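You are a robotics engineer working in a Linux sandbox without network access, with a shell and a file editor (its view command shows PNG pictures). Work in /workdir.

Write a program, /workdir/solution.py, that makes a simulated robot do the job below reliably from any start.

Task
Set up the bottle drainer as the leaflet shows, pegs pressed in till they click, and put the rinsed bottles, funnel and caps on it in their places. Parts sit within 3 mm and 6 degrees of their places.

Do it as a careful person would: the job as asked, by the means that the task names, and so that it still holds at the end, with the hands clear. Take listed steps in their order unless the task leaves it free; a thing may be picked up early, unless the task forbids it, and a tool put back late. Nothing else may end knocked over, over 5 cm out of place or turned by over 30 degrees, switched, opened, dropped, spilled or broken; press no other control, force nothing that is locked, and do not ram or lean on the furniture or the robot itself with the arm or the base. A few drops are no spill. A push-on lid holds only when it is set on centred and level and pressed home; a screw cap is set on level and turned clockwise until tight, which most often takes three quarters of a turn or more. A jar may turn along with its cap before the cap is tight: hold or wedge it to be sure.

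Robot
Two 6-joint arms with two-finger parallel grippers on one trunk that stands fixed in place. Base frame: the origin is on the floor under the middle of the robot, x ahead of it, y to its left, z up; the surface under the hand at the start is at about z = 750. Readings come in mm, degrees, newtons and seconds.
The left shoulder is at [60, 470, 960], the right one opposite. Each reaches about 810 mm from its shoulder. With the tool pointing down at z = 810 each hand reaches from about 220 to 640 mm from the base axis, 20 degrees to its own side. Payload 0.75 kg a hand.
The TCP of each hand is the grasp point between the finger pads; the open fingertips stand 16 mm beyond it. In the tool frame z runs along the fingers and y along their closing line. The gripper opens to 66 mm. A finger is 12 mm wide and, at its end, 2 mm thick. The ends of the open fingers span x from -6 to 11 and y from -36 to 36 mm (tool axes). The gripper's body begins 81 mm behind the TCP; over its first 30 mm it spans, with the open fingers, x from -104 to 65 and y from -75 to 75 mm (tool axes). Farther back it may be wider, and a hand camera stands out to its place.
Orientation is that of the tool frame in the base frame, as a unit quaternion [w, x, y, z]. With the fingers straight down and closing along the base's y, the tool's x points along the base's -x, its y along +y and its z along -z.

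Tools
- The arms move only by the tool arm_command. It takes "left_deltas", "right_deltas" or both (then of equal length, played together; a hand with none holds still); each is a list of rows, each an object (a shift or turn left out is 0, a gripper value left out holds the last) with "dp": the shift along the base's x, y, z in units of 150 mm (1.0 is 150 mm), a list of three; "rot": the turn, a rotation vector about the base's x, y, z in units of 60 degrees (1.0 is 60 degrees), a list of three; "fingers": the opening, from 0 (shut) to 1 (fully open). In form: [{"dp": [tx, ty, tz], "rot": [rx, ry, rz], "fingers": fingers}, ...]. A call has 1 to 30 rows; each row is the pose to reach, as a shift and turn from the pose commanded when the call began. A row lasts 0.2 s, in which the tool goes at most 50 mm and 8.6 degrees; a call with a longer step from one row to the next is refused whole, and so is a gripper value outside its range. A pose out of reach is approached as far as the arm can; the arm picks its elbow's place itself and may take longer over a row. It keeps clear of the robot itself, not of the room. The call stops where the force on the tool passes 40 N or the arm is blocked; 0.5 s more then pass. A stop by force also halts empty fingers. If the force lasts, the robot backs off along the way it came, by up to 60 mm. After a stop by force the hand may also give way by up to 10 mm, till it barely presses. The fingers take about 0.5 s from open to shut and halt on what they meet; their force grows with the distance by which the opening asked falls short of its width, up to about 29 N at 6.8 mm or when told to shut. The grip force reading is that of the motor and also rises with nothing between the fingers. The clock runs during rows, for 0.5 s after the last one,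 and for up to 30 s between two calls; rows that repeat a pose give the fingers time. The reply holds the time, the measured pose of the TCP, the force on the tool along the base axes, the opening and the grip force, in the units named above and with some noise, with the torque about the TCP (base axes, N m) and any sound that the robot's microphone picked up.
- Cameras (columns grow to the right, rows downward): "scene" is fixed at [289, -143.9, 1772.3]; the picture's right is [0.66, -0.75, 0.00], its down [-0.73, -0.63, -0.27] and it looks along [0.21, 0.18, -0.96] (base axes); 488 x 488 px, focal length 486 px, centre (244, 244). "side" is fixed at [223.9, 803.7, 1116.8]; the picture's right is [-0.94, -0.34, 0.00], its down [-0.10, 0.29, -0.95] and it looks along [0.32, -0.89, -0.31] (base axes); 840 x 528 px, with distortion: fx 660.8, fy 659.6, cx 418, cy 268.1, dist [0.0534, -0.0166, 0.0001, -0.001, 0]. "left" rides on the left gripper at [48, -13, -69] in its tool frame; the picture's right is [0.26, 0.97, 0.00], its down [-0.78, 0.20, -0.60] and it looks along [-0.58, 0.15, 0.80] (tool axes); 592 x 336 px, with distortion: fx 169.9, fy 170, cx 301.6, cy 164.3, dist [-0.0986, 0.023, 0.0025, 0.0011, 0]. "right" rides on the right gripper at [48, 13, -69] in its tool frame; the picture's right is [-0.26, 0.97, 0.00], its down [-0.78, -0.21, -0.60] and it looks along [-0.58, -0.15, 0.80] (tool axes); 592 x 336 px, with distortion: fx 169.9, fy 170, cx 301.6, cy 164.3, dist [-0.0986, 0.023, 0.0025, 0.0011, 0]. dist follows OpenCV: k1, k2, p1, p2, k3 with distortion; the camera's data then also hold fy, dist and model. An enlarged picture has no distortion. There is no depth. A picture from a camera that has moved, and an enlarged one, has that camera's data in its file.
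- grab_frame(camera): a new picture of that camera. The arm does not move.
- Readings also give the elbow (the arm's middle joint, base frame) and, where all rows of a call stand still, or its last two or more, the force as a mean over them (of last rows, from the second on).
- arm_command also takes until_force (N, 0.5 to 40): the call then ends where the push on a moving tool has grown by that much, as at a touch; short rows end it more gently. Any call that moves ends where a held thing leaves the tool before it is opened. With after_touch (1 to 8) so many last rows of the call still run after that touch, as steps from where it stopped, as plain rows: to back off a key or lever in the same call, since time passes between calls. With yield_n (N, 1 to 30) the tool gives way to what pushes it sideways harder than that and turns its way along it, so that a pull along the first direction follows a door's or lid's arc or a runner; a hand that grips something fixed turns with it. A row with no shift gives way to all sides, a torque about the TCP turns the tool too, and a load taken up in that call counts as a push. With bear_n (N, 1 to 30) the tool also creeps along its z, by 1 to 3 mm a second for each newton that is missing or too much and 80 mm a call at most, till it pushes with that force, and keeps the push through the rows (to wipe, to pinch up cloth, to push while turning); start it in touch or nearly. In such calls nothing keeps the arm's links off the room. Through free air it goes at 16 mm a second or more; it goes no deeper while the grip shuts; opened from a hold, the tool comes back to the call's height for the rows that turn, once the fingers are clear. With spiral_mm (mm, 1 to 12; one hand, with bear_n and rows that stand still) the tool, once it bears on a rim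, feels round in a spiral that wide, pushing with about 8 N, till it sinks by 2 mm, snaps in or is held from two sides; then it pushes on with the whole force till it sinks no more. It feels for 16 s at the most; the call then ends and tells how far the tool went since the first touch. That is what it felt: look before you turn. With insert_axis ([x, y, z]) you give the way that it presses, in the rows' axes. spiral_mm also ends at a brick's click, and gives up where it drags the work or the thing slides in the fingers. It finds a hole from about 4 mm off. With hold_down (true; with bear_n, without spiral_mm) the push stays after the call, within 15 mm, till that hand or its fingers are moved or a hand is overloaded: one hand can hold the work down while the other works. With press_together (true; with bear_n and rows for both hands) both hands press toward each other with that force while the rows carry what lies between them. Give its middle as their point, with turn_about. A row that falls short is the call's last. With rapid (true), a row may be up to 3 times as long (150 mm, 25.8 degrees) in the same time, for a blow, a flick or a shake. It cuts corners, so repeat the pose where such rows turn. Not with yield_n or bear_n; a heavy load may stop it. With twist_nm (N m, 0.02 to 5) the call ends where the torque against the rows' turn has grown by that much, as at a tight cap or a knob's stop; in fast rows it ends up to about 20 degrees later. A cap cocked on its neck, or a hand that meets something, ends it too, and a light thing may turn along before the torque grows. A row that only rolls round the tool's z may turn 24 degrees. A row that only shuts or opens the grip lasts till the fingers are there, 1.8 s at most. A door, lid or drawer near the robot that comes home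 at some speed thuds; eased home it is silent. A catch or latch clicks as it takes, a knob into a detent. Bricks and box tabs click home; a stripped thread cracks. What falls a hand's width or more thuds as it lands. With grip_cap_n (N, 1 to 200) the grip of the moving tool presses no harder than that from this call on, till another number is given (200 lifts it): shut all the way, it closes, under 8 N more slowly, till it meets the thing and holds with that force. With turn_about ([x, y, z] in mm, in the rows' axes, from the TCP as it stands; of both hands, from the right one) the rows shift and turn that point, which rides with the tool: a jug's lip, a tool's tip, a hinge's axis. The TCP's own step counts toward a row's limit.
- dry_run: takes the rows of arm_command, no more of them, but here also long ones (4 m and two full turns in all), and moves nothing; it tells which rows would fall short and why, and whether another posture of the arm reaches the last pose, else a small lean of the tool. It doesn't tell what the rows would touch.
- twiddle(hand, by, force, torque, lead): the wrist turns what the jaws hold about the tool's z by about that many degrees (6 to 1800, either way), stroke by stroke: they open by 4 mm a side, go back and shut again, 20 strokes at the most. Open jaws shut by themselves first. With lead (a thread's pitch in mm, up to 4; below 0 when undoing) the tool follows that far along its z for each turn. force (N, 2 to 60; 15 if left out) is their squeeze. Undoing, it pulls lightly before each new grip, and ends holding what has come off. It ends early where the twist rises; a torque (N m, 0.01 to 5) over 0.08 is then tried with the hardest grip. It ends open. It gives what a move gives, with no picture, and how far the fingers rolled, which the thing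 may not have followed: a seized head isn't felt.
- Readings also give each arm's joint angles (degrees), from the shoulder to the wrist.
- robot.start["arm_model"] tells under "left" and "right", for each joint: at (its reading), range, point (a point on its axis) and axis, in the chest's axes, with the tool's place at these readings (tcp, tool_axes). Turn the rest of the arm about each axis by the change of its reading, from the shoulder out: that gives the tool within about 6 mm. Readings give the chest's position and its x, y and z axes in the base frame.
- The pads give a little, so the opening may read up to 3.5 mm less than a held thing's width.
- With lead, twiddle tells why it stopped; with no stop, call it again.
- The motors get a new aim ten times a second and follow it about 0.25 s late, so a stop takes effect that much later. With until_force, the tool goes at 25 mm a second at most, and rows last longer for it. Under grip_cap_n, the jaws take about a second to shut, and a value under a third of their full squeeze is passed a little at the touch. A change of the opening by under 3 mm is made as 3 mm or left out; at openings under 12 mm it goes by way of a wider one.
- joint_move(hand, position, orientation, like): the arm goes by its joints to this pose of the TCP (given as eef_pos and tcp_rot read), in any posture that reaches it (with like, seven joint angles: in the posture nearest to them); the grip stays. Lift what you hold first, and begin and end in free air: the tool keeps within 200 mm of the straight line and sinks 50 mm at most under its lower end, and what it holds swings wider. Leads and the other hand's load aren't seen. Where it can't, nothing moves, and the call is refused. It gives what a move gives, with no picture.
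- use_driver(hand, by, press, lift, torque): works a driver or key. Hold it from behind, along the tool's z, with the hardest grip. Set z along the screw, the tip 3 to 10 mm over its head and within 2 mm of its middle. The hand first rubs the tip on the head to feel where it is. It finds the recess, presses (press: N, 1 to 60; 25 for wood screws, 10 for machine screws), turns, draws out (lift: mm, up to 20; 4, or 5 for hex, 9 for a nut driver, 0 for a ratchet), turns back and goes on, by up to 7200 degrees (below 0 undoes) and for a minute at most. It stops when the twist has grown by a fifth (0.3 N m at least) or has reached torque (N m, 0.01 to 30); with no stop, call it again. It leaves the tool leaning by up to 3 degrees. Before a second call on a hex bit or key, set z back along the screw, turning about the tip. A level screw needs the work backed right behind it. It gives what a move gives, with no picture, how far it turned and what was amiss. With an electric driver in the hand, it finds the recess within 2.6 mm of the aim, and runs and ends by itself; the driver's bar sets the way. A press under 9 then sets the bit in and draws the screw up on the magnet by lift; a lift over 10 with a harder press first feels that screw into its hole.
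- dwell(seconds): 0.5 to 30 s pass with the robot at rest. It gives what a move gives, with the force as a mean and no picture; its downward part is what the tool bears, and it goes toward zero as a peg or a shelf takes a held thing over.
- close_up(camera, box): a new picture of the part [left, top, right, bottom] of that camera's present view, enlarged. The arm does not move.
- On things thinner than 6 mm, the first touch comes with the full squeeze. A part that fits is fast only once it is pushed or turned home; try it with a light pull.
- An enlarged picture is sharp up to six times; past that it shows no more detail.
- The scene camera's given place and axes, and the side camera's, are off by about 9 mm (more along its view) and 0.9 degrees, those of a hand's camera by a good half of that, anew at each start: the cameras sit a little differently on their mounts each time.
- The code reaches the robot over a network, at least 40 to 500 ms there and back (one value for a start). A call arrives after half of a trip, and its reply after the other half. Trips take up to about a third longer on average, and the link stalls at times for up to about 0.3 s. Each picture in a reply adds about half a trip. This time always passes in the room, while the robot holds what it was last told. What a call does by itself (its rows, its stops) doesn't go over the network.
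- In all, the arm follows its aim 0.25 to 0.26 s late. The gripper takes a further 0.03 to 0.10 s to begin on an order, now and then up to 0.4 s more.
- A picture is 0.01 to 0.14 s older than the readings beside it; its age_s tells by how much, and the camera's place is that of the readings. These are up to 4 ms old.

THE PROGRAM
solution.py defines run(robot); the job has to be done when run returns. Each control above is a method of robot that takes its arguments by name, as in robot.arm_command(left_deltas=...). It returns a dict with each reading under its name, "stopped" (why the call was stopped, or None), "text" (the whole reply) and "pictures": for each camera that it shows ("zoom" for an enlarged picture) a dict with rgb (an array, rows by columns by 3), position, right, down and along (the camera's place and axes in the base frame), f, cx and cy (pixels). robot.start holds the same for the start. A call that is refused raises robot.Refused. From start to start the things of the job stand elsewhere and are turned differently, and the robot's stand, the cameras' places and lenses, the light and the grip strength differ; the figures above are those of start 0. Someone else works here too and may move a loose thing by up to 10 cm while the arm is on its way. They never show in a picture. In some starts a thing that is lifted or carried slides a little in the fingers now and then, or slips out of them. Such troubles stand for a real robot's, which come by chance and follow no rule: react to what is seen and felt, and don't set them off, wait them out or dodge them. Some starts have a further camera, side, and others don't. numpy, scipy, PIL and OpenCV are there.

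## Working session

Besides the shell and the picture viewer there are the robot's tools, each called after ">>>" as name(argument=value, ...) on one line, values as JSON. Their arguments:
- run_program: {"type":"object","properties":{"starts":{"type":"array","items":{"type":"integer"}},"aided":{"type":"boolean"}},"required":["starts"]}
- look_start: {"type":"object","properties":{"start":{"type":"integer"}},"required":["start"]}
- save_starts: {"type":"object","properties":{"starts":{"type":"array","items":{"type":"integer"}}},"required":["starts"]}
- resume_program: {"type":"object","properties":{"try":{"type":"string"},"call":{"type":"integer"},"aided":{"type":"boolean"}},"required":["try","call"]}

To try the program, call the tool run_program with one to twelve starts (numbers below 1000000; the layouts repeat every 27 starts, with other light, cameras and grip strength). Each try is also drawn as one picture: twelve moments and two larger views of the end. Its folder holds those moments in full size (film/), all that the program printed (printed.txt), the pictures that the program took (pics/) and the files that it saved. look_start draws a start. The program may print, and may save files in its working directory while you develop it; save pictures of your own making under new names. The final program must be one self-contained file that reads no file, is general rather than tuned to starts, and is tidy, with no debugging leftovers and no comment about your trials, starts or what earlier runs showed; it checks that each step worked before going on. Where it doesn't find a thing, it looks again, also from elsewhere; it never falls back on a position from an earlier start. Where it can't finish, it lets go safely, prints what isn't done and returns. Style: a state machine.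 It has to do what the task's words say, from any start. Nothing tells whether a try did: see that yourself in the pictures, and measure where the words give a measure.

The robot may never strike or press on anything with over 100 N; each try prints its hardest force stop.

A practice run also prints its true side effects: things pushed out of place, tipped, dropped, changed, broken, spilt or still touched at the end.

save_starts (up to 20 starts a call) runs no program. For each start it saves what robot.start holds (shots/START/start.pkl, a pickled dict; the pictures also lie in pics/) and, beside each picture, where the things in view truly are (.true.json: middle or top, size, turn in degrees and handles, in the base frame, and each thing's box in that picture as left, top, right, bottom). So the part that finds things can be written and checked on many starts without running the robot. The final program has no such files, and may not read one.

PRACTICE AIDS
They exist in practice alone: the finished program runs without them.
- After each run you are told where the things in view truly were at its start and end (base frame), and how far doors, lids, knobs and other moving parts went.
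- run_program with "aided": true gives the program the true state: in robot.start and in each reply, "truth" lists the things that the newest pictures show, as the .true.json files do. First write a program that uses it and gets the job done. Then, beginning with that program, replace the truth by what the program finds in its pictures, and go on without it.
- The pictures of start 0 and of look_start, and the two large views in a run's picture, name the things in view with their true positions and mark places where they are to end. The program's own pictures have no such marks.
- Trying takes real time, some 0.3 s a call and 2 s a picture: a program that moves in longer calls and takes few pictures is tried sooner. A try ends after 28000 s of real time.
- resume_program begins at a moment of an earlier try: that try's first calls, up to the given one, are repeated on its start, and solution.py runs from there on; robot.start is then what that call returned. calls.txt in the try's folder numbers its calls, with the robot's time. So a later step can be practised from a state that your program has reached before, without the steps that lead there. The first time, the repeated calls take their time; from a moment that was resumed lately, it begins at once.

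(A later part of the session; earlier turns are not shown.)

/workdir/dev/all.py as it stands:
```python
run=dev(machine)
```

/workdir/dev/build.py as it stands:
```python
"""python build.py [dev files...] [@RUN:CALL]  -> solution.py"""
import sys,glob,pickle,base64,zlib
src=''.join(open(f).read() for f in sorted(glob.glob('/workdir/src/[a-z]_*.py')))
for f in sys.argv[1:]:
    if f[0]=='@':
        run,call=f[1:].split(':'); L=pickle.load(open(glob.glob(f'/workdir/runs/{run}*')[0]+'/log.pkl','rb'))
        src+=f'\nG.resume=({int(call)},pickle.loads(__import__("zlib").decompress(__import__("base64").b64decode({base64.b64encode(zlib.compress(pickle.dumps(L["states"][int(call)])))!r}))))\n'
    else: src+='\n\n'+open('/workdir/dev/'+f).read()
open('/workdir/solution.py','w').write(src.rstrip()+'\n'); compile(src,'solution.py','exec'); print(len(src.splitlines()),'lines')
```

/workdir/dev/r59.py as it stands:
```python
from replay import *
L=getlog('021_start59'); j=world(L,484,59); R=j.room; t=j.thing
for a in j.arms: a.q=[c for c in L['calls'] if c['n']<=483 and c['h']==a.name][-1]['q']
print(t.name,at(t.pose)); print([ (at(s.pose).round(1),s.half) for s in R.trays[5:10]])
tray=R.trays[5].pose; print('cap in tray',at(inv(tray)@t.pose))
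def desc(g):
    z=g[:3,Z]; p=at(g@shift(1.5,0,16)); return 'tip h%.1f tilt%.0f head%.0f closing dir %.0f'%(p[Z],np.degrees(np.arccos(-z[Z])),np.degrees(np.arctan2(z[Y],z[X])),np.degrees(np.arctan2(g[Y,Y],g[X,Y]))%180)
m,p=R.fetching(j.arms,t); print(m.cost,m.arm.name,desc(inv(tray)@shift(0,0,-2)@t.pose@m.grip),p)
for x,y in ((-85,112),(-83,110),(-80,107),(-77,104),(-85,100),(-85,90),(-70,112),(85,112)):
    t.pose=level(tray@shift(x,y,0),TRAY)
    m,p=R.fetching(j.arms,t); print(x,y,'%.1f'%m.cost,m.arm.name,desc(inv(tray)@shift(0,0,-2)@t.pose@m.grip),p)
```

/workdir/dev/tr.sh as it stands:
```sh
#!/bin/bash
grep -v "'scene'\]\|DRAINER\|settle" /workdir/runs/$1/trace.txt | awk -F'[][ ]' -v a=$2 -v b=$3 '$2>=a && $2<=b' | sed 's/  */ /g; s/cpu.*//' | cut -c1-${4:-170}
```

```bash
cd /workdir; cat src/g_job.py
```

```text
# ---------------------------------------------------------------- the job

STRAIGHT_DOWN = np.array([0, 0, -1.0])
MOST_TRIES, MOST_TROUBLES, MOST_REVIEWS = 8, 40, 3
WELL_SET, TOLERANCE, AMISS = (2.2, 4), (3, 6), (3.4, 5.3)       # mm and degrees


def above(height):
    return shift(0, 0, height)


class Job:
    """The state machine. Each state is a method that returns the next one."""

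    def __init__(self, robot):
        self.arms = self.right, self.left = Arm(robot, 'right'), Arm(robot, 'left')
        self.right.partner, self.left.partner = self.left, self.right
        self.room = Room(leaflet())
        self.eyes = Eyes(robot, self.arms, self.room)
        self.thing = self.arm = None
        self.calibrated, self.too_far, self.drop = False, False, 0.0
        self.troubles = self.reviews = 0

    # ---- getting about

    def parking(self, arm):
        return arm.joints(shift(250, 590 * arm.side, 1090) @ aimed(0, 0))

    def park(self, arm):
        if np.abs(arm.q - self.parking(arm)).max() > 5:
            arm.trim = np.zeros(6)
            arm.follow(route(self.room, arm, self.parking(arm))[0] + [self.parking(arm)])

    def way_to(self, arm, q, opening=None, ahead=()):
        """Waypoints to a posture; an idle hand makes room for it and for the postures ahead."""
        if not np.isfinite(q).all():
            raise Trouble(f'the {arm.name} arm cannot reach there')
        path, spare = route(self.room, arm, q, opening)
        near = min(gap_between(arm.balls(posture), arm.partner.balls()) for posture in (q, *ahead))
        if (spare < 0 or near < 30) and not arm.partner.held:
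            self.park(arm.partner)
            path, spare = route(self.room, arm, q, opening)
        if spare < -20:
            raise Trouble(f'there is no free way for the {arm.name} arm')
        arm.trim = np.zeros(6)
        return path

    def travel(self, arm, q, opening=None):
        arm.follow(self.way_to(arm, q, opening) + [q] * 3, opening)

    def approach(self, arm, tool, goal, opening=None):
        """Travels to a pose and comes to rest there, ready to go on toward a goal."""
        path = self.way_to(arm, arm.joints(tool), opening, arm.joints(between(tool, goal, 2)))
        onward = at(goal) - at(tool)
        arm.settle(tool, 15 * onward / norm(onward), rounds=1, path=path, opening=opening)

    def station(self, watcher, postures):
        """Takes an idle hand to the first of some postures to which the way is free."""
        for q in postures[:8]:
            if np.abs(q - watcher.q).max() < 4:
                return
            path, spare = route(self.room, watcher, q, OPEN)
            if spare >= 0:
                return watcher.follow(path + [q] * 3, OPEN)
        self.park(watcher)

    # ---- handling

    def close_on(self, arm, pose, grip):
        """Slides the fingers round the thing and closes them, which brings it to the middle between them."""
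        thing, tool = self.thing, pose @ grip
        arm.engaged = thing.shape
        arm.steer(tool @ shift(0, 0, -30))
        arm.steer(tool)
        if at(inv(tool) @ arm.tool())[Z] < -1.5:
            arm.steer(tool)
        if norm(at(arm.tool()) - at(tool)) > 7:
            raise Trouble(f'the fingers do not get round the {thing.name}')
        if not arm.close(thing.shape):
            raise Trouble(f'the fingers did not close on the {thing.name}')
        arm.held, arm.grip = thing, twist(untwist(inv(arm.tool()) @ tool) * [1, 0, 1, 0, 1, 0]) @ inv(grip)
        self.arm, thing.pose, thing.seat, thing.slot = arm, None, None, None

    def release(self, arm, distance=STANDOFF):
        """Opens the fingers and draws them back from what they are round."""
        arm.open(max(arm.opening, loose(arm.engaged)), rows=2)
        arm.held = arm.engaged = None
        arm.glide(-distance * arm.tool()[:3, Z])

    def put_down(self, tool):
        arm = self.arm
        self.approach(arm, above(LIFT) @ tool, tool)
        arm.settle(above(LIFT) @ tool, 12 * STRAIGHT_DOWN)
        arm.steer(tool)
        self.thing.pose = arm.load()
        self.release(arm)

    def place(self):
        return self.room.deck @ self.thing.place

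    def tool_for(self, pose):
        """The tool's pose that gives the held thing a pose from its place."""
        return self.place() @ pose @ inv(self.arm.grip)

    def offset(self, point=(0, 0, 0), pose=np.eye(4)):
        """How far a point of the held thing is from where a pose from its place would have it."""
        return (carry(inv(self.place()) @ self.arm.load(), [point]) - carry(pose, [point]))[0]

    def regrip(self, arm, fit):
        """Takes from a fit how the thing sits in the fingers, and tells by how much it has slid."""
        if fit.support < SURE:
            raise Trouble(f'the {self.thing.name} is not to be made out in the fingers')
        slide = self.thing.shape.apart(fit.pose, arm.load())
        arm.grip = inv(arm.tool()) @ fit.pose
        return slide

    def measure(self, spread=IN_HAND):
        """Finds where the deck is and how the thing sits in the fingers."""
        arm, thing = self.arm, self.thing
        if not arm.holds(thing.shape):
            raise Trouble(f'the {thing.name} has left the fingers')
        return self.regrip(arm, self.eyes.fit_held(self.eyes.compare(arm, thing, arm.load()), arm, spread))

    def centre(self, pose, point, within, spread=IN_HAND):
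        """Brings the held thing to a pose from its place, till the pictures have a point of it right."""
        arm = self.arm
        for leeway in (1, 1, 1.3, 1.6, 2):
            miss = change(arm.tool(), self.tool_for(pose))
            if norm(miss[:3]) > 3.5 or norm(miss[3:]) > 1.2:
                arm.steer(self.tool_for(pose), 4)
            arm.creep(self.tool_for(pose), carry(arm.grip, [point])[0], .6 * within)
            if self.measure(spread) < 2.5 * leeway and norm(self.offset(point, pose)[:2]) < within * leeway:
                return
        raise Trouble(f'the {self.thing.name} does not come to rest over its place')

    # ---- the states that prepare

    def start(self):
        for arm in self.arms:
            arm.rest_at(arm.q - [0, 12, 0, 0, 0, 0])
            arm.follow([self.parking(arm) - [0, 12, 0, 0, 0, 0], self.parking(arm)], OPEN)
        return self.survey

    def survey(self):
        """Finds the drainer, the trays and the parts in the scene camera's pictures."""
        for arm in self.arms:
            self.park(arm)
        if not self.eyes.find_drainer('scene'):
            arm = self.left if self.right.held else self.right
            self.station(arm, overlooks(self.room, arm, WORKPLACE[0], STRAIGHT_DOWN))
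            if not self.eyes.find_drainer(arm.name):
                raise Trouble('the drainer is not to be seen')
            self.park(arm)
        self.eyes.find_parts()
        if not self.calibrated:
            return self.calibrate
        return self.draw_near if self.too_far and self.troubles < 3 else self.choose

    def calibrate(self):
        """Each hand's camera looks at the deck from several postures, which shows its arm's errors."""
        eyes, room, sightings, deck = self.eyes, self.room, [], self.room.deck
        for arm in self.arms:
            self.park(arm.partner)
            q, _ = lookouts(room, arm, at(deck), (230, 290, 360), 42)
            postures, count = telling_postures(arm, q[self.troubles::self.troubles + 1], deck, 6), 0
            for posture in postures:
                self.travel(arm, posture, OPEN)
                doubt = 18 if count > 1 else 45
                view = eyes.look(arm.name, around(DRAINER, deck, doubt))
                fit = eyes.search_deck(view, deck, at(deck), (doubt + 10,) * 2, yaw(deck) + np.arange(-8, 9, 4),
                                       [20, 20, 15, 4, 4, 5])
                if fit.support > .85:
                    doubts = fit.doubts + np.diag([.3, .3, .3, .05, .05, .05]) ** 2
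                    sightings.append((arm, arm.q, inv(view.pose) @ fit.pose, np.linalg.cholesky(inv(doubts)).T))
                    deck, misses = fit_errors(self.arms, sightings, deck)
                    count += 1
                elif len(postures) < 11:
                    postures.append(posture)
            if count < 4 or (misses > 5 + 2 * self.troubles).sum() > 1:
                raise Trouble(f'the {arm.name} camera did not see the drainer well')
        correction = deck @ inv(room.deck)
        eyes.scene = correction @ eyes.scene
        room.move(correction)
        self.calibrated, self.too_far = True, room.deck[X, 3] + max(room.deck[Y, 3], 0) > 550
        return self.draw_near if self.too_far else self.choose

    def draw_near(self):
        """Pulls a drainer that stands at the end of the arms' reach a little nearer, by its front wall."""
        arm, room = self.right, self.room
        tilts, rolls = grid([15, 22, 30, 38, 45], [0, 180]).T
        tools = shift(np.outer(8.5 * np.sin(np.radians(tilts)) - 5.5, [0, 0, 1])) @ aimed(90, tilts, rolls)
        tools = room.deck @ shift(-93, 0, 0) @ tools @ shift(-1.5, 0, -16)
        tool = tools[np.argmin(strain(arm.joints(above(LIFT) @ tools)) + tilts / 100)]
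        self.approach(arm, above(LIFT) @ tool, tool, 26)
        arm.settle(above(LIFT) @ tool, 12 * STRAIGHT_DOWN)
        arm.engaged = DRAINER
        arm.steer(tool)
        if not arm.close(DRAINER):
            raise Trouble('the fingers did not close on the wall of the drainer')
        self.too_far = False
        arm.glide(-44 * room.deck[:3, X], pace=4)
        arm.ease()
        self.release(arm)
        return self.survey

    # ---- the states that bring a part

    def choose(self):
        """Goes on with the first part of the leaflet that is not in its place."""
        if self.arm and self.arm.held:
            return self.align if self.thing.tries < MOST_TRIES and self.troubles < MOST_TROUBLES else self.put_aside
        due = [thing for thing in self.room.things if not thing.done and thing.tries < MOST_TRIES
               and (thing.base is None or thing.base.done) and self.troubles < MOST_TROUBLES]
        self.thing = due[0] if due else None
        if self.thing is None:
            return self.review if self.reviews < MOST_REVIEWS else self.finish
        if self.thing.seat is None:
            self.room.allot(self.thing)
        return self.seek if self.room.pose(self.thing) is None else self.fetch

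    def seek(self):
        """Looks with the hands' cameras for a thing that the scene camera has not shown."""
        thing, eyes = self.thing, self.eyes
        for arm, name in ((self.right, 'right'), (self.right, 'middle'), (self.left, 'left'), (self.left, 'middle')):
            self.station(arm, overlooks(self.room, arm, eyes.bounds(name).mean(1), STRAIGHT_DOWN))
            region = eyes.region(name, arm.name)
            thing.pose = eyes.search([region], thing, False, .7)
            thing.pose = eyes.search([region], thing, True, .7) if thing.pose is None else thing.pose
            if thing.pose is not None:
                return self.fetch
        raise Trouble(f'the {thing.name} is not to be seen')

    def fetch(self):
        """Looks at the thing from close by, takes it and lifts it."""
        thing, room = self.thing, self.room
        guess, lift = room.pose(thing), LIFT if thing.seat is None else hover_height(thing) + 8
        (_, arm, grip, _), passing = room.fetching(self.arms, thing)
        self.approach(arm, guess @ grip @ shift(0, 0, -STANDOFF), guess @ grip, roomy(thing.shape))
        fit = self.eyes.fit_loose([self.eyes.look(arm.name, around(thing.shape, guess, 12))], thing, guess)
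        if fit.support < SURE:
            thing.seat = None
            raise Trouble(f'the {thing.name} is not where it was')
        self.close_on(arm, fit.pose, grip)
        arm.glide([0, 0, lift])
        return self.passing() if passing else self.align

    def passing(self):
        return self.relay if self.thing.shape is FUNNEL else self.hand_over

    def hand_over(self):
        """One hand gives the thing to the other in the air."""
        thing, giver, taker = self.thing, self.arm, self.arm.partner
        first = Move(0, giver, inv(giver.grip))
        pose, grip = self.room.meeting(thing, first, self.room.onward_grips(thing, first))
        self.travel(giver, giver.joints(pose @ first.grip))
        tool = giver.load() @ grip
        self.approach(taker, tool @ shift(0, 0, -2 * STANDOFF), tool, roomy(thing.shape))
        taker.steer(giver.load() @ grip @ shift(0, 0, -STANDOFF), 10)
        views = [self.eyes.look(arm.name, around(thing.shape, giver.load(), 12)) for arm in (giver, taker)]
        views[0].doubt, views[1].doubt = (.3, .1), ARMS_APART
        fit = self.eyes.fit_held(views, giver)
        if self.regrip(giver, fit) > 12:
            raise Trouble(f'the {thing.name} has slid in the fingers')
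        self.close_on(taker, fit.last, grip)
        self.release(giver, 2 * STANDOFF)
        return self.align

    def relay(self):
        """One hand leaves the thing on the table for the other."""
        arm = self.arm
        self.put_down(self.room.relay(self.thing, Move(0, arm, inv(arm.grip)),
                                      self.room.final_grips(arm.partner, self.thing)))
        return self.fetch

    def put_aside(self):
        """Lays a thing that cannot be set as it is held on a free spot."""
        self.put_down(self.room.aside(self.arm))
        return self.survey

    # ---- the states that set a part

    def align(self):
        """Brings the held thing to rest straight over its place."""
        arm, thing, room = self.arm, self.thing, self.room
        shape, hover = thing.shape, hover_height(thing)
        cost, _, grip, self.drop = room.sets(arm, thing, inv(arm.grip)[None])[0]
        if not np.isfinite(cost):
            thing.tries += 1
            return self.passing() if thing.tries % 3 else self.put_aside
        arm.grip = inv(grip)
        ways = np.array([self.tool_for(above(height)) for height in (hover + 12, hover / 2, self.drop)])
        self.approach(arm, ways[0], ways[-1])
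        axis = carry(ways @ arm.grip, np.outer(np.linspace(0, shape.top, 4), [0, 0, 1]))
        self.station(arm.partner, outposts(room, arm, ways, axis))
        if self.measure() > 12:
            raise Trouble(f'the {thing.name} has slid in the fingers')
        if shape is RAIL:
            return self.lay
        self.centre(above(hover), [0, 0, shape.corners[:, Z].min()], 1.0 if shape.kind == 'peg' else 2.0)
        return self.press if shape.kind == 'peg' else self.lower

    def press(self):
        """Presses a peg home, till it is heard to snap in.

        The tip goes in on the shoulder's side of the hole, since a trailing elbow and a touch both turn it outward.
        """
        arm, thing = self.arm, self.thing
        arm.sounds, point = '', at(self.place())
        inward = (at(arm.shoulder) - point) * [1, 1, 0]
        entry = shift(inward / norm(inward) * (.7 - .4 * arm.way[2])) @ self.tool_for(above(12))
        aims = arm.commands(np.r_[arm.line(arm.tool(), entry, 2), arm.line(entry, self.tool_for(above(4)), 3)])
        arm.push(np.r_[aims, aims[[-1] * 3]], point, [0] * len(aims) + [2, 3, 3])
        entered = self.offset()[Z] < 9.5
        for forces in ([6, 8, 10, 12, 12], [14, 16, 16], [18, 20, 22, 22]) if entered else ():
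            if 'snap' not in arm.sounds:
                arm.push(aims[-1], point, forces)
        arm.ease()
        if 'snap' not in arm.sounds:
            raise Trouble(f'the {thing.name} did not snap in')
        thing.clicked = True
        return self.let_go

    def lay(self):
        """Lets the rail down into its trough, a corner first."""
        arm, way = self.arm, rail_way(self.arm.side)
        self.centre(way[0], [0, 0, 0], 1.2)
        arm.steer(self.tool_for(way[1]), 3)
        tools = self.tool_for(way)
        lines = [arm.line(first, second, 2) for first, second in zip(tools[1:], tools[2:])]
        arm.follow(np.concatenate([np.r_[line, line[-1:]] for line in lines]))
        arm.push(arm.aim, at(self.place()), [1, 2, 3, 3])
        seated = self.offset()[Z] < 3.5
        arm.ease()
        if not seated:
            raise Trouble(f'the {self.thing.name} did not go down into its trough')
        return self.let_go

    def lower(self):
        """Brings a bottle, the funnel or a cap down over its peg or stud."""
        arm, thing, hover = self.arm, self.thing, hover_height(self.thing)
        for height in (hover - 24, self.drop + 40, self.drop + 12) if thing.shape is not CAP else ():
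            if self.drop < height < self.offset()[Z] - 2:
                arm.steer(self.tool_for(above(height)))
                if thing.shape.kind == 'bottle' and height == hover - 24:
                    self.measure()
                if self.offset()[Z] > height + 7 or norm(self.offset()[:2]) > 7:
                    raise Trouble(f'the {thing.name} did not go down over its peg')
        return self.set_down

    def set_down(self):
        """The last millimetres: nothing guides a bottle or a cap, so it is centred by sight."""
        arm, thing = self.arm, self.thing
        if thing.shape is CAP:
            self.centre(above(3), [0, 0, thing.shape.top], 1.0)
        elif thing.shape is not FUNNEL:
            self.centre(above(4), [0, 0, thing.shape.top], 1.0, STEADY)
        if self.offset()[Z] > self.drop + 4.5:
            arm.steer(self.tool_for(above(self.drop + 2)))
        if self.offset()[Z] > self.drop + 7:
            raise Trouble(f'the {thing.name} did not go down into its place')
        return self.let_go

    def let_go(self):
        arm, thing = self.arm, self.thing
        off = level(inv(self.place()) @ arm.load(), 0)
        thing.seat = thing.place @ (off if thing.shape.soft else np.eye(4))
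        self.release(arm)
        return self.check

    def check(self):
        """Looks at how the thing sits, now that it is let go."""
        thing, room = self.thing, self.room
        thing.done = thing.clicked
        views = self.eyes.compare(self.arm, thing, room.pose(thing))
        fit = self.eyes.fit_seated(views, thing)
        if fit.support < SURE:
            if thing.clicked:
                return self.choose
            thing.seat = None
            raise Trouble(f'the {thing.name} is not in its place')
        thing.seat = inv(room.deck) @ fit.pose
        if thing.within(WELL_SET if thing.tries < 3 and thing.shape is not FUNNEL else TOLERANCE):
            thing.done = True
            return self.choose
        thing.tries += 1
        if thing.clicked:
            return self.straighten if thing.tries < 4 else self.choose
        return self.adjust if thing.shape.soft and thing.miss()[0] < 14 and thing.tries < MOST_TRIES else self.choose

    def adjust(self):
        """Takes a bottle or cap that sits askew once more, without lifting it off its peg or stud."""
        arm, thing = self.arm, self.thing
        self.close_on(arm, self.room.pose(thing), inv(arm.grip))
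        arm.glide([0, 0, 6], 3)
        if thing.shape is not CAP:
            arm.steer(self.tool_for(above(10)), 3)
            arm.steer(self.tool_for(above(hover_height(thing) - 30)))
        self.measure()
        return self.lower

    def straighten(self):
        """Takes a peg that leans in its hole by its tip and stands it upright."""
        arm, grip = self.arm, inv(self.arm.grip)
        self.close_on(arm, self.room.pose(self.thing), above(self.thing.shape.top - 13 - grip[Z, 3]) @ grip)
        self.measure()
        arm.creep(self.tool_for(np.eye(4)), [0, 0, 0], .5)
        return self.let_go

    # ---- the states that end

    def review(self):
        """Looks over the drainer from both sides, for a part that has been shifted since it was set."""
        room, eyes = self.room, self.eyes
        self.reviews += 1
        for arm in self.arms:
            self.station(arm, overlooks(room, arm, at(room.deck), [.55, -.5 * arm.side, -.67]))
        views = eyes.compare(self.right, room.things[0], room.deck @ room.things[0].place)
        tops = [thing for thing in room.things if thing.done and not thing.clicked and thing.shape is not RAIL]
        for thing in tops:
            fit = eyes.fit_seated(views, thing)
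            if fit.support > .75:
                thing.seat = inv(room.deck) @ fit.pose
                thing.done = thing.within(AMISS)
            elif fit.support < .5 and fit.seen > 40:
                thing.seat, thing.done, thing.tries = None, False, thing.tries + 1
        return self.finish if all(thing.done for thing in tops) else self.survey

    def recover(self):
        """After a step that failed: frees the hands, then looks anew."""
        arm, thing = self.arm, self.thing
        self.troubles += 1
        if thing:
            thing.tries += 1
        for hand in self.arms:
            if hand.engaged and not (hand is arm and hand.held and not thing.clicked and hand.close(thing.shape)):
                self.release(hand)
        if thing and thing.clicked and thing.seat is None:
            thing.seat = thing.place
        found = self.room.deck is not None and self.eyes.find_drainer('scene')
        if not (arm and arm.held):
            return self.survey
        offset, hover = self.offset(), hover_height(thing)
        if norm(offset[:2]) < 60 and offset[Z] < hover + 5:
            arm.glide([0, 0, hover + 12 - offset[Z]])
        return self.choose if found else self.survey

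    def finish(self):
        for arm in self.arms:
            if arm.engaged:
                self.release(arm)
            self.park(arm)


def run(robot):
    job = Job(robot)
    state, failures = job.start, 0
    while state and failures < MOST_TROUBLES + 10:
        try:
            state = state()
        except (Trouble, robot.Refused) as trouble:
            print(f'{state.__name__}: {trouble}')
            failures += 1
            state = job.recover if failures < MOST_TROUBLES + 6 else job.finish
    undone = [thing.name for thing in job.room.things if not thing.done]
    print('Not done: ' + ', '.join(undone) if undone else 'The drainer is set up and loaded.')
```

```bash
cd /workdir; cat src/d_arm.py; sed -n '/^def open_box/,/^$/p' src/b_shapes.py; grep -n "CAP\b" src/b_shapes.py
```

```text
# ---------------------------------------------------------------- the arms

LIMITS = np.array([[-160, 160], [-95, 65], [40, 160], [-166, 166], [14, 120], [-166, 166]], float)
STIFFNESS = np.array([1.2, 3.3, 4.5, .8, .8, .5])     # N m per degree
RUN_UP = np.array([1.2, 3.5, 1.5, 1.2, 1.2, 1.2])     # from how far a joint comes to rest repeatably
NIMBLE = np.array([1, .25, 1, .5, .5, .3])            # how well a joint takes small steps
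ARM_FREEDOM = np.array([1, .7, .7, 3, 2, 3, 5, 5, 7, .6, .6, .6, 1.5, 1.5, 1.5, .4, .4])
OPEN = 66.0


def links(q):
    """Frames of the six joints and of the tool, from the shoulder."""
    q = np.moveaxis(np.asarray(q, float), -1, 0)
    frames = [spin(Z, q[0])]
    for step in (spin(Y, q[1]), shift(59.55, 0, 300) @ spin(Y, q[2]), shift(0, 0, 300) @ spin(Z, q[3]),
                 spin(Y, q[4]), spin(Z, q[5]), shift(0, 0, 199.74)):
        frames.append(frames[-1] @ step)
    return frames


def angles(tool):
    """Joint angles for a tool pose from the shoulder: elbow up, wrist bent forward. NaN if out of reach."""
    wrist = at(tool) - 199.74 * tool[..., :3, Z]
    upper, offset = np.hypot(59.55, 300), np.arctan2(59.55, 300)
    cosine = (norm(wrist) ** 2 - upper ** 2 - 300 ** 2) / (600 * upper)
    bend = np.arccos(np.where(np.abs(cosine) < 1, cosine, np.nan))
    lean = np.arctan2(norm(wrist[..., :2]), wrist[..., Z]) - np.arctan2(300 * np.sin(bend), upper + 300 * cosine)
    q = np.degrees([np.arctan2(wrist[..., Y], wrist[..., X]), lean - offset, bend + offset])
    m = spin(Y, -q[1] - q[2]) @ spin(Z, -q[0]) @ tool
    hand = np.degrees([np.arctan2(m[..., Y, Z], m[..., X, Z]), np.arccos(np.clip(m[..., Z, Z], -1, 1)),
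                       np.arctan2(m[..., Z, Y], -m[..., Z, X])])
    return np.moveaxis(np.concatenate([q, hand]), 0, -1)


def torques(q, point, force, joints=6):
    """Joint torques in N m from a force at a point, which is given from the shoulder."""
    frames = links(q)
    return np.array([np.cross(point - at(frame), force) @ frame[:3, axis] / 1000 * (k < joints)
                     for k, (frame, axis) in enumerate(zip(frames, (Z, Y, Y, Z, Y, Z)))])


def give(q):
    """By how much the joints sag under the arm's weight, and by how much their friction lets them trail."""
    frames = links(q)
    loads = ((at(frames[2]), 6.5, 2), (at(frames[3]), 5.5, 3), (carry(frames[6], [[-5, 0, -90]])[0], 6.5, 6))
    torque = sum(torques(q, point, [0, 0, -weight], joints) for point, weight, joints in loads)
    return (torque * [0, .18, .075, .67, .25, 5] + [0, .11, .146, 0, -.07, 0],
            np.abs(torque) * [0, .075, 0, 0, 0, 0] + [.15, .58, .3, .1, .18, .1])


def hand_balls(side, opening):
    """The gripper as balls (x, y, z, radius) in the tool frame."""
    balls = []
    for z in (14.5, 12, 9, 5, 0, -6, -13, -22, -33, -45, -57):
        low, high, thick = (np.interp(-z, [-16, 0, 45, 60], values) for values in
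                            ([-4, -8, -26, -23], [7, 11, 26, 23], [2, 8, 27, 22]))
        radius = thick / 2
        for x in np.linspace(low + radius, high - radius, int((high - low) / thick) + 1):
            balls += [(x, way * (opening / 2 + radius), z, radius) for way in (1, -1)]
    balls += list(grid([-32, -10, 12], np.linspace(-63, 63, 8), [-81], [14]))
    balls += [(52, -13 * side, -78, 15), (32, -8 * side, -83, 9), (-100, 0, -112, 27), (-68, 0, -122, 18),
              (-45, 0, -120, 18), (-8, 0, -115, 33), (0, 0, -150, 30), (0, 0, -180, 36), (0, 0, -205, 36)]
    return np.array(balls, float)


def carry_balls(pose, balls):
    centres = carry(pose, balls[:, :3])
    return np.concatenate([centres, np.broadcast_to(balls[:, 3:], centres.shape[:-1] + (1,))], -1)


class Arm:
    """One arm. Joint angles are as they are read; poses are the true ones, after calibration."""

    def __init__(self, robot, name):
        self.robot, self.name, self.side = robot, name, 1 if name == 'left' else -1
        self.shoulder = shift(60, 470 * self.side, 960)
        self.errors = 0 * ARM_FREEDOM   # of the joints (6), the camera's mount (6) and the base (5)
        self.sounds, self.partner = '', None
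        self.read(robot.start)
        self.mount = inv(self.shoulder @ links(self.q)[-1]) @ camera_pose(robot.start['pictures'][name])
        self.mount[:3, 3] = 47.7, -12.65 * self.side, -69.3
        self.aim, self.way, self.trim = self.q.copy(), np.zeros(6), np.zeros(6)
        self.engaged = None             # the shape that the fingers are round
        self.held = self.grip = None    # the thing in the fingers and its pose in the tool frame

    def read(self, reply):
        self.reply = reply
        self.sounds += ' '.join(line for line in reply['text'].splitlines() if line.startswith('heard'))
        self.opening = reply[self.name + '_opening']
        q = np.array(reply[self.name + '_joint angles'])[[0, 1, 3, 4, 5, 6]]
        q[[0, 3, 5]] *= -self.side
        tool = shift(reply[self.name + '_eef_pos'])
        tool[:3, :3] = Rotation.from_quat(np.roll(reply[self.name + '_tcp_rot'], -1)).as_matrix()
        poses = self.shoulder @ links(q + np.r_[np.zeros((1, 6)), .01 * np.eye(6)])[-1]
        misses = change(poses, tool) / [.1, .1, .1, .06, .06, .06]
        slope = (misses[0] - misses[1:]) / .01
        self.q = q + np.linalg.solve(slope @ slope.T + np.eye(6) / .06 ** 2, slope @ misses[0])

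    def base(self, errors):
        return self.shoulder @ twist([*errors[12:], 0])

    def frames(self, q, errors=None):
        errors = self.errors if errors is None else errors
        base = self.base(errors)
        return [base @ frame for frame in links(q + errors[:6])]

    def tool(self, q=None):
        return self.frames(self.q if q is None else q)[-1]

    def load(self):
        """The pose of the held thing."""
        return self.tool() @ self.grip

    def camera(self, q=None, errors=None):
        errors = self.errors if errors is None else errors
        return self.frames(self.q if q is None else q, errors)[-1] @ self.mount @ twist(errors[6:12])

    def joints(self, tool):
        return angles(inv(self.base(self.errors)) @ tool) - self.errors[:6]

    def balls(self, q=None, opening=None, load=True):
        """The hand, what it holds and the forearm as balls in the world."""
        frames = self.frames(self.q if q is None else q)
        hand = hand_balls(self.side, self.opening if opening is None else opening)
        if load and self.held:
            hand = np.r_[hand, carry_balls(self.grip, self.held.shape.balls)]
        forearm = grid([0], [0], np.arange(-300, -20, 45), [34])
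        return np.concatenate([carry_balls(frames[-1], hand), carry_balls(frames[3], forearm)], -2)

    def send(self, path, opening=None, **options):
        """Commands a list of joint angles, in as many rows as they need."""
        rows = [self.aim]
        for q in path:
            for count in range(1, 200):
                part = np.linspace(rows[-1], q, count + 1)
                poses = links(part)[-1]
                steps = change(poses[:-1], poses[1:])
                if norm(steps[:, :3]).max() < 48 and norm(steps[:, 3:]).max() < 8.3:
                    break
            rows += list(part[1:])
        grip = {} if opening is None else {'fingers': float(np.clip(opening / OPEN, 0, 1))}
        while len(rows) > 1:
            poses = links(rows[:31])[-1]
            steps = change(poses[0], poses[1:])
            count = int(np.cumprod(norm(steps[:, 3:]) < 168).sum())
            deltas = [dict(grip, dp=list(step[:3] / 150), rot=list(step[3:] / 60)) for step in steps[:count]]
            reply = self.robot.arm_command(**{self.name + '_deltas': deltas}, **options)
            rows = rows[count:]
            self.aim = rows[0]
            for arm in (self, self.partner):
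                arm.read(reply)
            if reply['stopped']:
                for arm in (self, self.partner):
                    arm.rest_at(arm.q - give(arm.q)[0])
                raise Trouble(f'the {self.name} arm was stopped: {reply["stopped"]}')

    def rest_at(self, q):
        """Gives the arm an absolute aim, since a stopped call leaves the last one unknown."""
        tool = self.shoulder @ links(q)[-1]
        like = np.insert(q * [-self.side, 1, 1, -self.side, 1, -self.side], 2, 0)
        turn = np.roll(Rotation.from_matrix(tool[:3, :3]).as_quat(), 1)
        self.aim, self.way, self.trim = q.copy(), np.zeros(6), np.zeros(6)
        try:
            self.read(self.robot.joint_move(hand=self.name, position=list(at(tool)), orientation=list(turn),
                                            like=list(like)))
        except self.robot.Refused:
            self.aim = self.q.copy()

    def command(self, q):
        sag, trail = give(q)
        return q - sag + trail * self.way - self.trim

    def commands(self, path):
        """What takes the joints along a path, making up for sag and friction."""
        commands, last = [], self.q + self.aim - self.command(self.q)
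        for q in path:
            self.way = np.clip(self.way + (q - last) / .15, -1, 1)
            commands.append(self.command(q))
            last = q
        return np.array(commands)

    def follow(self, path, opening=None):
        self.send(self.commands(path), opening)

    def line(self, start, goal, pace):
        """Joint angles along a straight line of the tool, pace mm apart."""
        path = self.joints(between(start, goal, int(norm(at(goal) - at(start)) / pace) + 1))
        if not np.isfinite(path).all() or np.abs(np.diff(np.r_[[self.q], path], axis=0)).max() > 45:
            raise Trouble(f'the {self.name} arm cannot go straight there')
        return path

    def glide(self, offset, pace=8.0):
        """Shifts the tool along a straight line."""
        self.follow(self.line(self.tool(), shift(offset) @ self.tool(), pace))

    def steer(self, tool, pace=6.0):
        """Goes straight on to a pose, and notes by how much the joints miss it."""
        path = self.line(self.tool(), tool, pace)
        self.follow(np.r_[path, path[-1:]])
        self.trim = self.trim + .5 * np.clip(self.q - path[-1], -1, 1)

    def settle(self, tool, onward, within=1.2, rounds=2, path=(), opening=None):
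        """Brings the tool to rest at a pose, each joint arriving the way that it has to go on."""
        q, ahead = self.joints(tool), self.joints(shift(onward) @ tool)
        if not np.isfinite(q + ahead).all():
            raise Trouble(f'the {self.name} arm cannot reach there')
        way = np.where(np.abs(ahead - q) > .1, np.sign(ahead - q), 1.0)
        back = -way * RUN_UP
        away = at(self.tool(q + back + 2 * give(q)[1] * way)) - at(tool)
        back += (q - ahead) * max(0, (away @ onward / norm(onward) + 3) / norm(onward))
        for _ in range(rounds):
            self.way = way
            aim = self.command(q)
            path = [waypoint - give(waypoint)[0] for waypoint in path]
            self.send(path + [aim + back * k / 6 for k in (6, 6, 5, 4, 3, 2, 1, 0, 0)], opening)
            self.trim = self.trim + .6 * np.clip(self.q - q, -1.5, 1.5)
            path = ()
            if norm(at(self.tool()) - at(tool)) < within:
                break

    def creep(self, tool, point, within=.6, rounds=6):
        """Nudges the joints till a point in the tool frame is straight over or under where a tool pose has it."""
        weight = np.array([1, 1, .15, .6, .6, .3]) ** 2
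        for _ in range(rounds):
            poses = self.tool(self.q + np.r_[np.zeros((1, 6)), .01 * np.eye(6)])
            misses = change(poses @ shift(point), tool @ shift(point))
            if norm(misses[0, :2]) < within:
                break
            slope = (misses[0] - misses[1:]) / .01
            step = np.linalg.solve(slope * weight @ slope.T + np.diag((1.2 / NIMBLE) ** 2), slope * weight @ misses[0])
            step[1] = max(step[1], 0)
            way = np.clip(self.way + step / .1, -1, 1)
            nudge, self.way = .8 * step + .7 * give(self.q)[1] * (way - self.way), way
            self.send([self.aim + nudge] * 2)
        self.trim = self.trim + self.command(self.q) - self.aim

    def push(self, aims, point, forces):
        """Commands joint angles together with the deflections that press down at a point."""
        per_newton = torques(self.q + self.errors[:6], point - at(self.shoulder), [0, 0, -1]) / STIFFNESS
        self.send(aims + np.outer(forces, per_newton))

    def ease(self):
        """Stops pressing."""
        self.way, self.trim = np.zeros(6), np.zeros(6)
        self.send(np.linspace(self.aim, self.command(self.q), 4)[1:])

    def open(self, opening, rows=1):
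        self.send([self.aim] * rows, opening)

    def close(self, shape):
        """Closes the fingers, gently on a soft thing, and tells whether they hold it."""
        self.send([self.aim], 0, grip_cap_n=14 if shape.soft else 200)
        return self.holds(shape)

    def holds(self, shape):
        least, most = (-9, .3) if shape.soft else (-5, 3)
        return least < self.opening - shape.width < most

    def squeeze(self, shape, pose):
        """How the fingers flatten a soft thing at a pose, in the thing's frame."""
        grip = inv(self.tool()) @ pose
        return inv(grip) @ np.diag([1, min(1, (self.opening + 1.2) / shape.width) if shape.soft else 1, 1, 1]) @ grip
def open_box(x, y, wall, low, floor, rim):
    solids = [block((-x, x), (-y, y), (low, floor))]
    for way in (1, -1):
        solids.append(block(sorted((way * x, way * (x - wall))), (-y, y), (low, rim)))
        solids.append(block((-x, x), sorted((way * y, way * (y - wall))), (low, rim)))
    return solids

159:CAP = Shape('cap', [turned((0, 14.7), (16.5, 14.7), (18, 13.3))], 24, 29.5, ring_marks([0, 0, 18], 13.3, 1, 56))
206:    return things + [Thing(f'cap {k + 1}', CAP, 'pale', rail.place @ shift(0, y, RAIL_HEIGHT), rail)
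```

```bash
cd /workdir/dev; export OMP_NUM_THREADS=1 OPENBLAS_NUM_THREADS=1; python build.py hooks.py all.py; cat replay.py; time python r59.py; ./tr.sh 021_start59 470 520 200
```

```text
2078 lines
"""Replays logged looks with the present source."""
from fin import *
import types
class Stub: pass
def world(L,n,start):
    """A job as it stood at the last state change before call n."""
    r=Stub(); r.start=load(start%27); j=Job(r); st=L['states'][max(k for k in L['states'] if k<n)]
    by={t.name:t for t in j.room.things}
    for a in j.arms:
        d=dict(st['arms'][a.name]); h=d.pop('held'); vars(a).update(d); a.held=h and by[h]; a.errors=np.r_[a.errors,0,0][:17]
    j.room.deck=st['deck']; j.room.centre=st['centre']; j.eyes.scene=st['scene']; j.eyes.white=st['white']
    for k,v in st['solids'].items(): setattr(j.room,k,[Solid(*s) for s in v])
    for t in j.room.things: t.pose,t.seat,t.slot,t.done,t.tries,t.clicked=st["things"][t.name]
    j.thing=st['thing'] and by[st['thing']]; j.state=st['state']; j.used=[]
    def look(camera,points,whole=False):
        i=[i for i in j.ids if L['views'][i]['camera']==camera][0]; v=mkview(L,i,white=j.eyes.white[camera]); v.id=i
        v.hide_balls(np.concatenate([arm.balls(load=False)+[0,0,0,1.5 if arm.name==camera else 4] for arm in j.arms]))
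        j.used.append(v); return v
    j.eyes.look=look
    return j
def pose_arms(j,L,i):
    for a in j.arms: a.q=L['views'][i]['q'][a.name]; a.opening=L['views'][i]['opening'][a.name]
def true_offset(L,ids,thing,near):
    """True offset of the thing's middle from its place, tilt and turn"""
    tr=[t for i in ids for t in L['views'][i]['truth'] or []]; d=[t for t in tr if t['name']=='bottle drainer']
    name={'peg':'long peg','rail':'cap rail','cap':'rinsed cap','funnel':'small funnel'}.get(thing.shape.kind,'rinsed '+thing.name)
    c=[t for t in tr if t['name']==name and norm(t['centre']-near)<25]
    if not d or not c or 'short' in thing.name: return None
    t=min(c,key=lambda t:norm(t['centre']-near)); D=shift(*d[0]['centre'][:2],DECK)@spin(Z,d[0]['yaw']+90)
    return np.r_[at(inv(D@thing.place@shift(thing.shape.middle))@shift(t['centre'])),min(t['tilt'],180-t['tilt']),(t['yaw']-d[0]['yaw']+90)%180-90]
def compares(run,start):
    """Yields (job, arm, logged fit, index) for each three-camera comparison"""
    L=getlog(f'/workdir/runs/{run}_start{start}')
    for k,f in enumerate(L['fits']):
        if len(f['views'])>1 and f['shape']!='DRAINER' and L['views'][f['views'][0][0]+1]['camera']=='scene':
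            i=f['views'][0][0]; j=world(L,L['views'][i]['n'],start); j.ids=[i,i+1,i+2]; pose_arms(j,L,i); arm=getattr(j,L['views'][i]['camera'])
            if j.state=='adjust': j.thing.seat=None; arm.held=j.thing
            if arm.held: arm.grip=inv(arm.tool())@f['guess']
            j.L=L; j.true=true_offset(L,j.ids,j.thing,carry(f['pose'],[j.thing.shape.middle])[0])
            yield j,arm,f,k
def est(deck,thing,pose):
    e=inv(deck@thing.place)@pose
    return np.r_[carry(e,[thing.shape.middle])[0]-thing.shape.middle,np.degrees(np.arccos(min(1,e[2,2]))),(yaw(e)+90)%180-90]
STARTS=[0,1,2,3,4,6,8,10,13,15,18,19]
cap 1 [ 253.45 -137.76  753.95]
[(array([ 331. , -247.1,  752. ]), array([104., 131.,   2.])), (array([ 432.8, -252.9,  758. ]), array([  2., 131.,   8.])), (array([ 338.3, -118.3,  758. ]), array([104.,   2.,   8.])), (array([ 229.1, -241.3,  758. ]), array([  2., 131.,   8.])), (array([ 323.7, -375.9,  758. ]), array([104.,   2.,   8.]))]
cap in tray [-83.58 104.78   1.95]
37.71854090852909 left tip h4.7 tilt25 head-88 closing dir 3 False
-85 112 32.7 left tip h4.7 tilt25 head-90 closing dir 180 False
-83 110 38.7 left tip h4.7 tilt25 head-90 closing dir 180 False
-80 107 40.1 right tip h5.4 tilt35 head135 closing dir 45 False
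-77 104 2.4 right tip h5.4 tilt35 head135 closing dir 45 False
-85 100 3.9 right tip h5.4 tilt35 head165 closing dir 75 False
-85 90 4.8 right tip h4.7 tilt25 head180 closing dir 90 False
-70 112 1.1 left tip h4.7 tilt25 head-90 closing dir 180 False
85 112 49.6 right tip h4.7 tilt25 head15 closing dir 105 False
[472 730] fit#396 SMALL_BOTTLE yellow ['scene', 'left', 'right'] sup 0.86/325 [-0.5 -0.2 -0.2 -0.2 0.3 0. ]
[472 730] measure slide 0.8 offset [-0.9 -1.7 66.4] top [-0.1 -1.2] turn [-0.4 0.6 -0.2]
[473 733] steer right err [ 0.89 0.37 2.12 0.14 0.04 -0.12]
[474 735] steer right err [ 0.46 -0.67 0.39 0.01 -0. -0.02]
[474 735] == set_down yellow bottle right h71 tilt65 head7 roll0 
[475 737] steer right err [ 0.09 -0.4 0.1 -0.1 -0.09 0.16]
[475 737] creep 0 [ 0.1 -0.4 0.1] -> [ 0.1 -0.4 0.1 -0.1 -0.1 0.2]
[478 737] fit#400 SMALL_BOTTLE yellow ['scene', 'left', 'right'] sup 0.93/239 [ 0.2 -0.1 0.2 0. -0.3 -0.1]
[478 737] measure slide 0.5 offset [ 0.6 -0.6 4.3] top [ 0.1 -0.5] turn [-0.1 -0.3 0.1]
[478 737] == let_go yellow bottle right h71 tilt65 head7 roll0 
[480 741] == check yellow bottle 
[483 741] fit#404 SMALL_BOTTLE yellow ['scene', 'left', 'right'] sup 0.92/406 [-1.2 -0.3 0.2 -0.2 0.5 -1.7]
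[483 741] seated yellow bottle sup 0.92/406 [-0.9 -1. 0.2 -0.2 0.5 -1.6]
[483 741] seat [-0.92 -1.03 0.22 -0.2 0.46 -1.61] miss [1.4 1.68]
[483 741] == fetch cap 1 
[483 741] plan cost 7.7 left h14 tilt25 head-90 roll0 
[486 756] fit#405 CAP pale ['left'] sup 0.84/108 [-0.4 -2.6 0.5 -0.2 -0. 0. ]
[486 756] fit#406 CAP pale ['left'] sup 0.85/108 [-0.3 -3. 0.2 -0.1 -0. 0. ]
[486 756] fit#407 CAP pale ['left'] sup 0.85/108 [-0.3 -3. 0.2 -0.1 -0. 0. ]
[486 756] fit#408 CAP pale ['left'] sup 0.85/108 [-0.3 2.9 0.1 -0.1 -0. 0. ]
[486 756] fit#409 CAP pale ['left'] sup 0.85/108 [-0.3 -8.9 0.2 -0.1 -0. 0. ]
[486 756] fit#410 CAP pale ['left'] sup 0.84/108 [ 5.6 -3. 0.2 -0.1 -0. 0. ]
[486 756] fit#411 CAP pale ['left'] sup 0.84/108 [ 5.7 3. 0.1 -0.1 -0. 0. ]
[486 756] fit#412 CAP pale ['left'] sup 0.85/108 [ 5.6 -8.9 0.2 -0.1 -0. 0. ]
[486 756] fit#413 CAP pale ['left'] sup 0.84/108 [-6.3 -3. 0.2 -0.1 -0. 0. ]
[486 756] fit#414 CAP pale ['left'] sup 0.84/108 [-6.3 2.9 0.1 -0.2 -0. 0. ]
[486 756] fit#415 CAP pale ['left'] sup 0.26/109 [-3.6 -5.2 -0.1 -0. 0. 0. ]
[486 756] fit#416 CAP pale ['left'] sup 0.84/108 [-0.3 -2.7 0.6 -0.7 -0.2 -0. ]
[487 758] steer left err [ 1.11 0.31 -0.33 0.01 -0.06 0.14]
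[488 759] steer left err [-0.46 1.31 1.38 0.06 0.15 0.24]
[489 760] steer left err [-0.35 0.89 0.96 0.05 0.15 0.24]
[490 766] gripped left 30.6 N 13.1
[491 768] == align cap 1 left h15 tilt25 head-90 roll0 
[493 777] TROUBLE align cap 1 the cap 1 has left the fingers
[493 777] == recover cap 1 left h15 tilt25 head-0 roll0 
[494 778] gripped left 0.0 N 16.9
[498 781] == survey cap 1 
[505 789] found cap 1[ 316 -166 763] cap 2[ 293 -250 763] cap 3[ 280 -298 763] cap 4[ 285 -208 763] cap 5[ 289 -176 763]
[505 789] == fetch cap 1 
[505 789] plan cost 1.6 right h14 tilt35 head180 roll0 
[508 800] fit#461 CAP pale ['right'] sup 0.09/77 [-0.9 3. 0.4 0. -0. -0. ]
[508 800] fit#462 CAP pale ['right'] sup 0.12/74 [-6.5 4.8 0.1 0. -0. -0. ]
[508 800] fit#463 CAP pale ['right'] sup 0.13/76 [-3.5 3.9 0. 0. -0. -0. ]
[508 800] fit#464 CAP pale ['right'] sup 0.13/68 [-3.7 2.2 0.1 0. -0. -0. ]
[508 800] fit#465 CAP pale ['right'] sup 0.10/76 [-4.8 -1.7 0. 0. -0. -0. ]
[508 800] fit#466 CAP pale ['right'] sup 0.12/72 [ 2.2 -0.2 -0. 0. -0. -0. ]
[508 800] fit#467 CAP pale ['right'] sup 0.08/60 [-1.4 -1. 0. 0. -0. -0. ]
[508 800] fit#468 CAP pale ['right'] sup 0.17/74 [-3.2 -0.4 0. 0. 0. -0. ]
[508 800] fit#469 CAP pale ['right'] sup 0.16/84 [-1. 0.8 0.1 0. -0. -0. ]
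[508 800] fit#470 CAP pale ['right'] sup 0.05/80 [-2.7 0.6 0. -0. 0. 0. ]
[508 800] fit#471 CAP pale ['right'] sup 0.01/86 [-0.8 -2.1 0. 0. -0. -0. ]
[508 800] fit#472 CAP pale ['right'] sup 0.74/70 [ 0.7 1.5 16.4 6.4 2.7 -0.1]
[509 802] steer right err [ 0.63 1.11 0.81 -0.07 -0.32 -0.29]
[510 804] steer right err [-0.03 0.62 0.4 -0.04 0.01 0.14]
[511 806] gripped right 29.0 N 12.9
[512 807] == align cap 1 right h14 tilt35 head180 roll0 
[518 820] fit#476 CAP pale ['scene', 'left', 'right'] sup 0.96/131 [-1.8 -1.3 2.1 -3.1 1.3 0. ]
[518 820] measure slide 4.0 offset [-2.3 -1.3 32.8] top [-2. -0.3] turn [-3.1 1.3 0. ]
[519 823] steer right err [-1.93 0.83 -2. -0.23 0.03 0.2 ]
[520 824] creep 1 [-1.9 0.8 -2. ] -> [ 0.9 -0.7 -2.3 -0.3 -0. 0.2]
real	0m18.010s
user	0m17.819s
sys	0m0.188s
```

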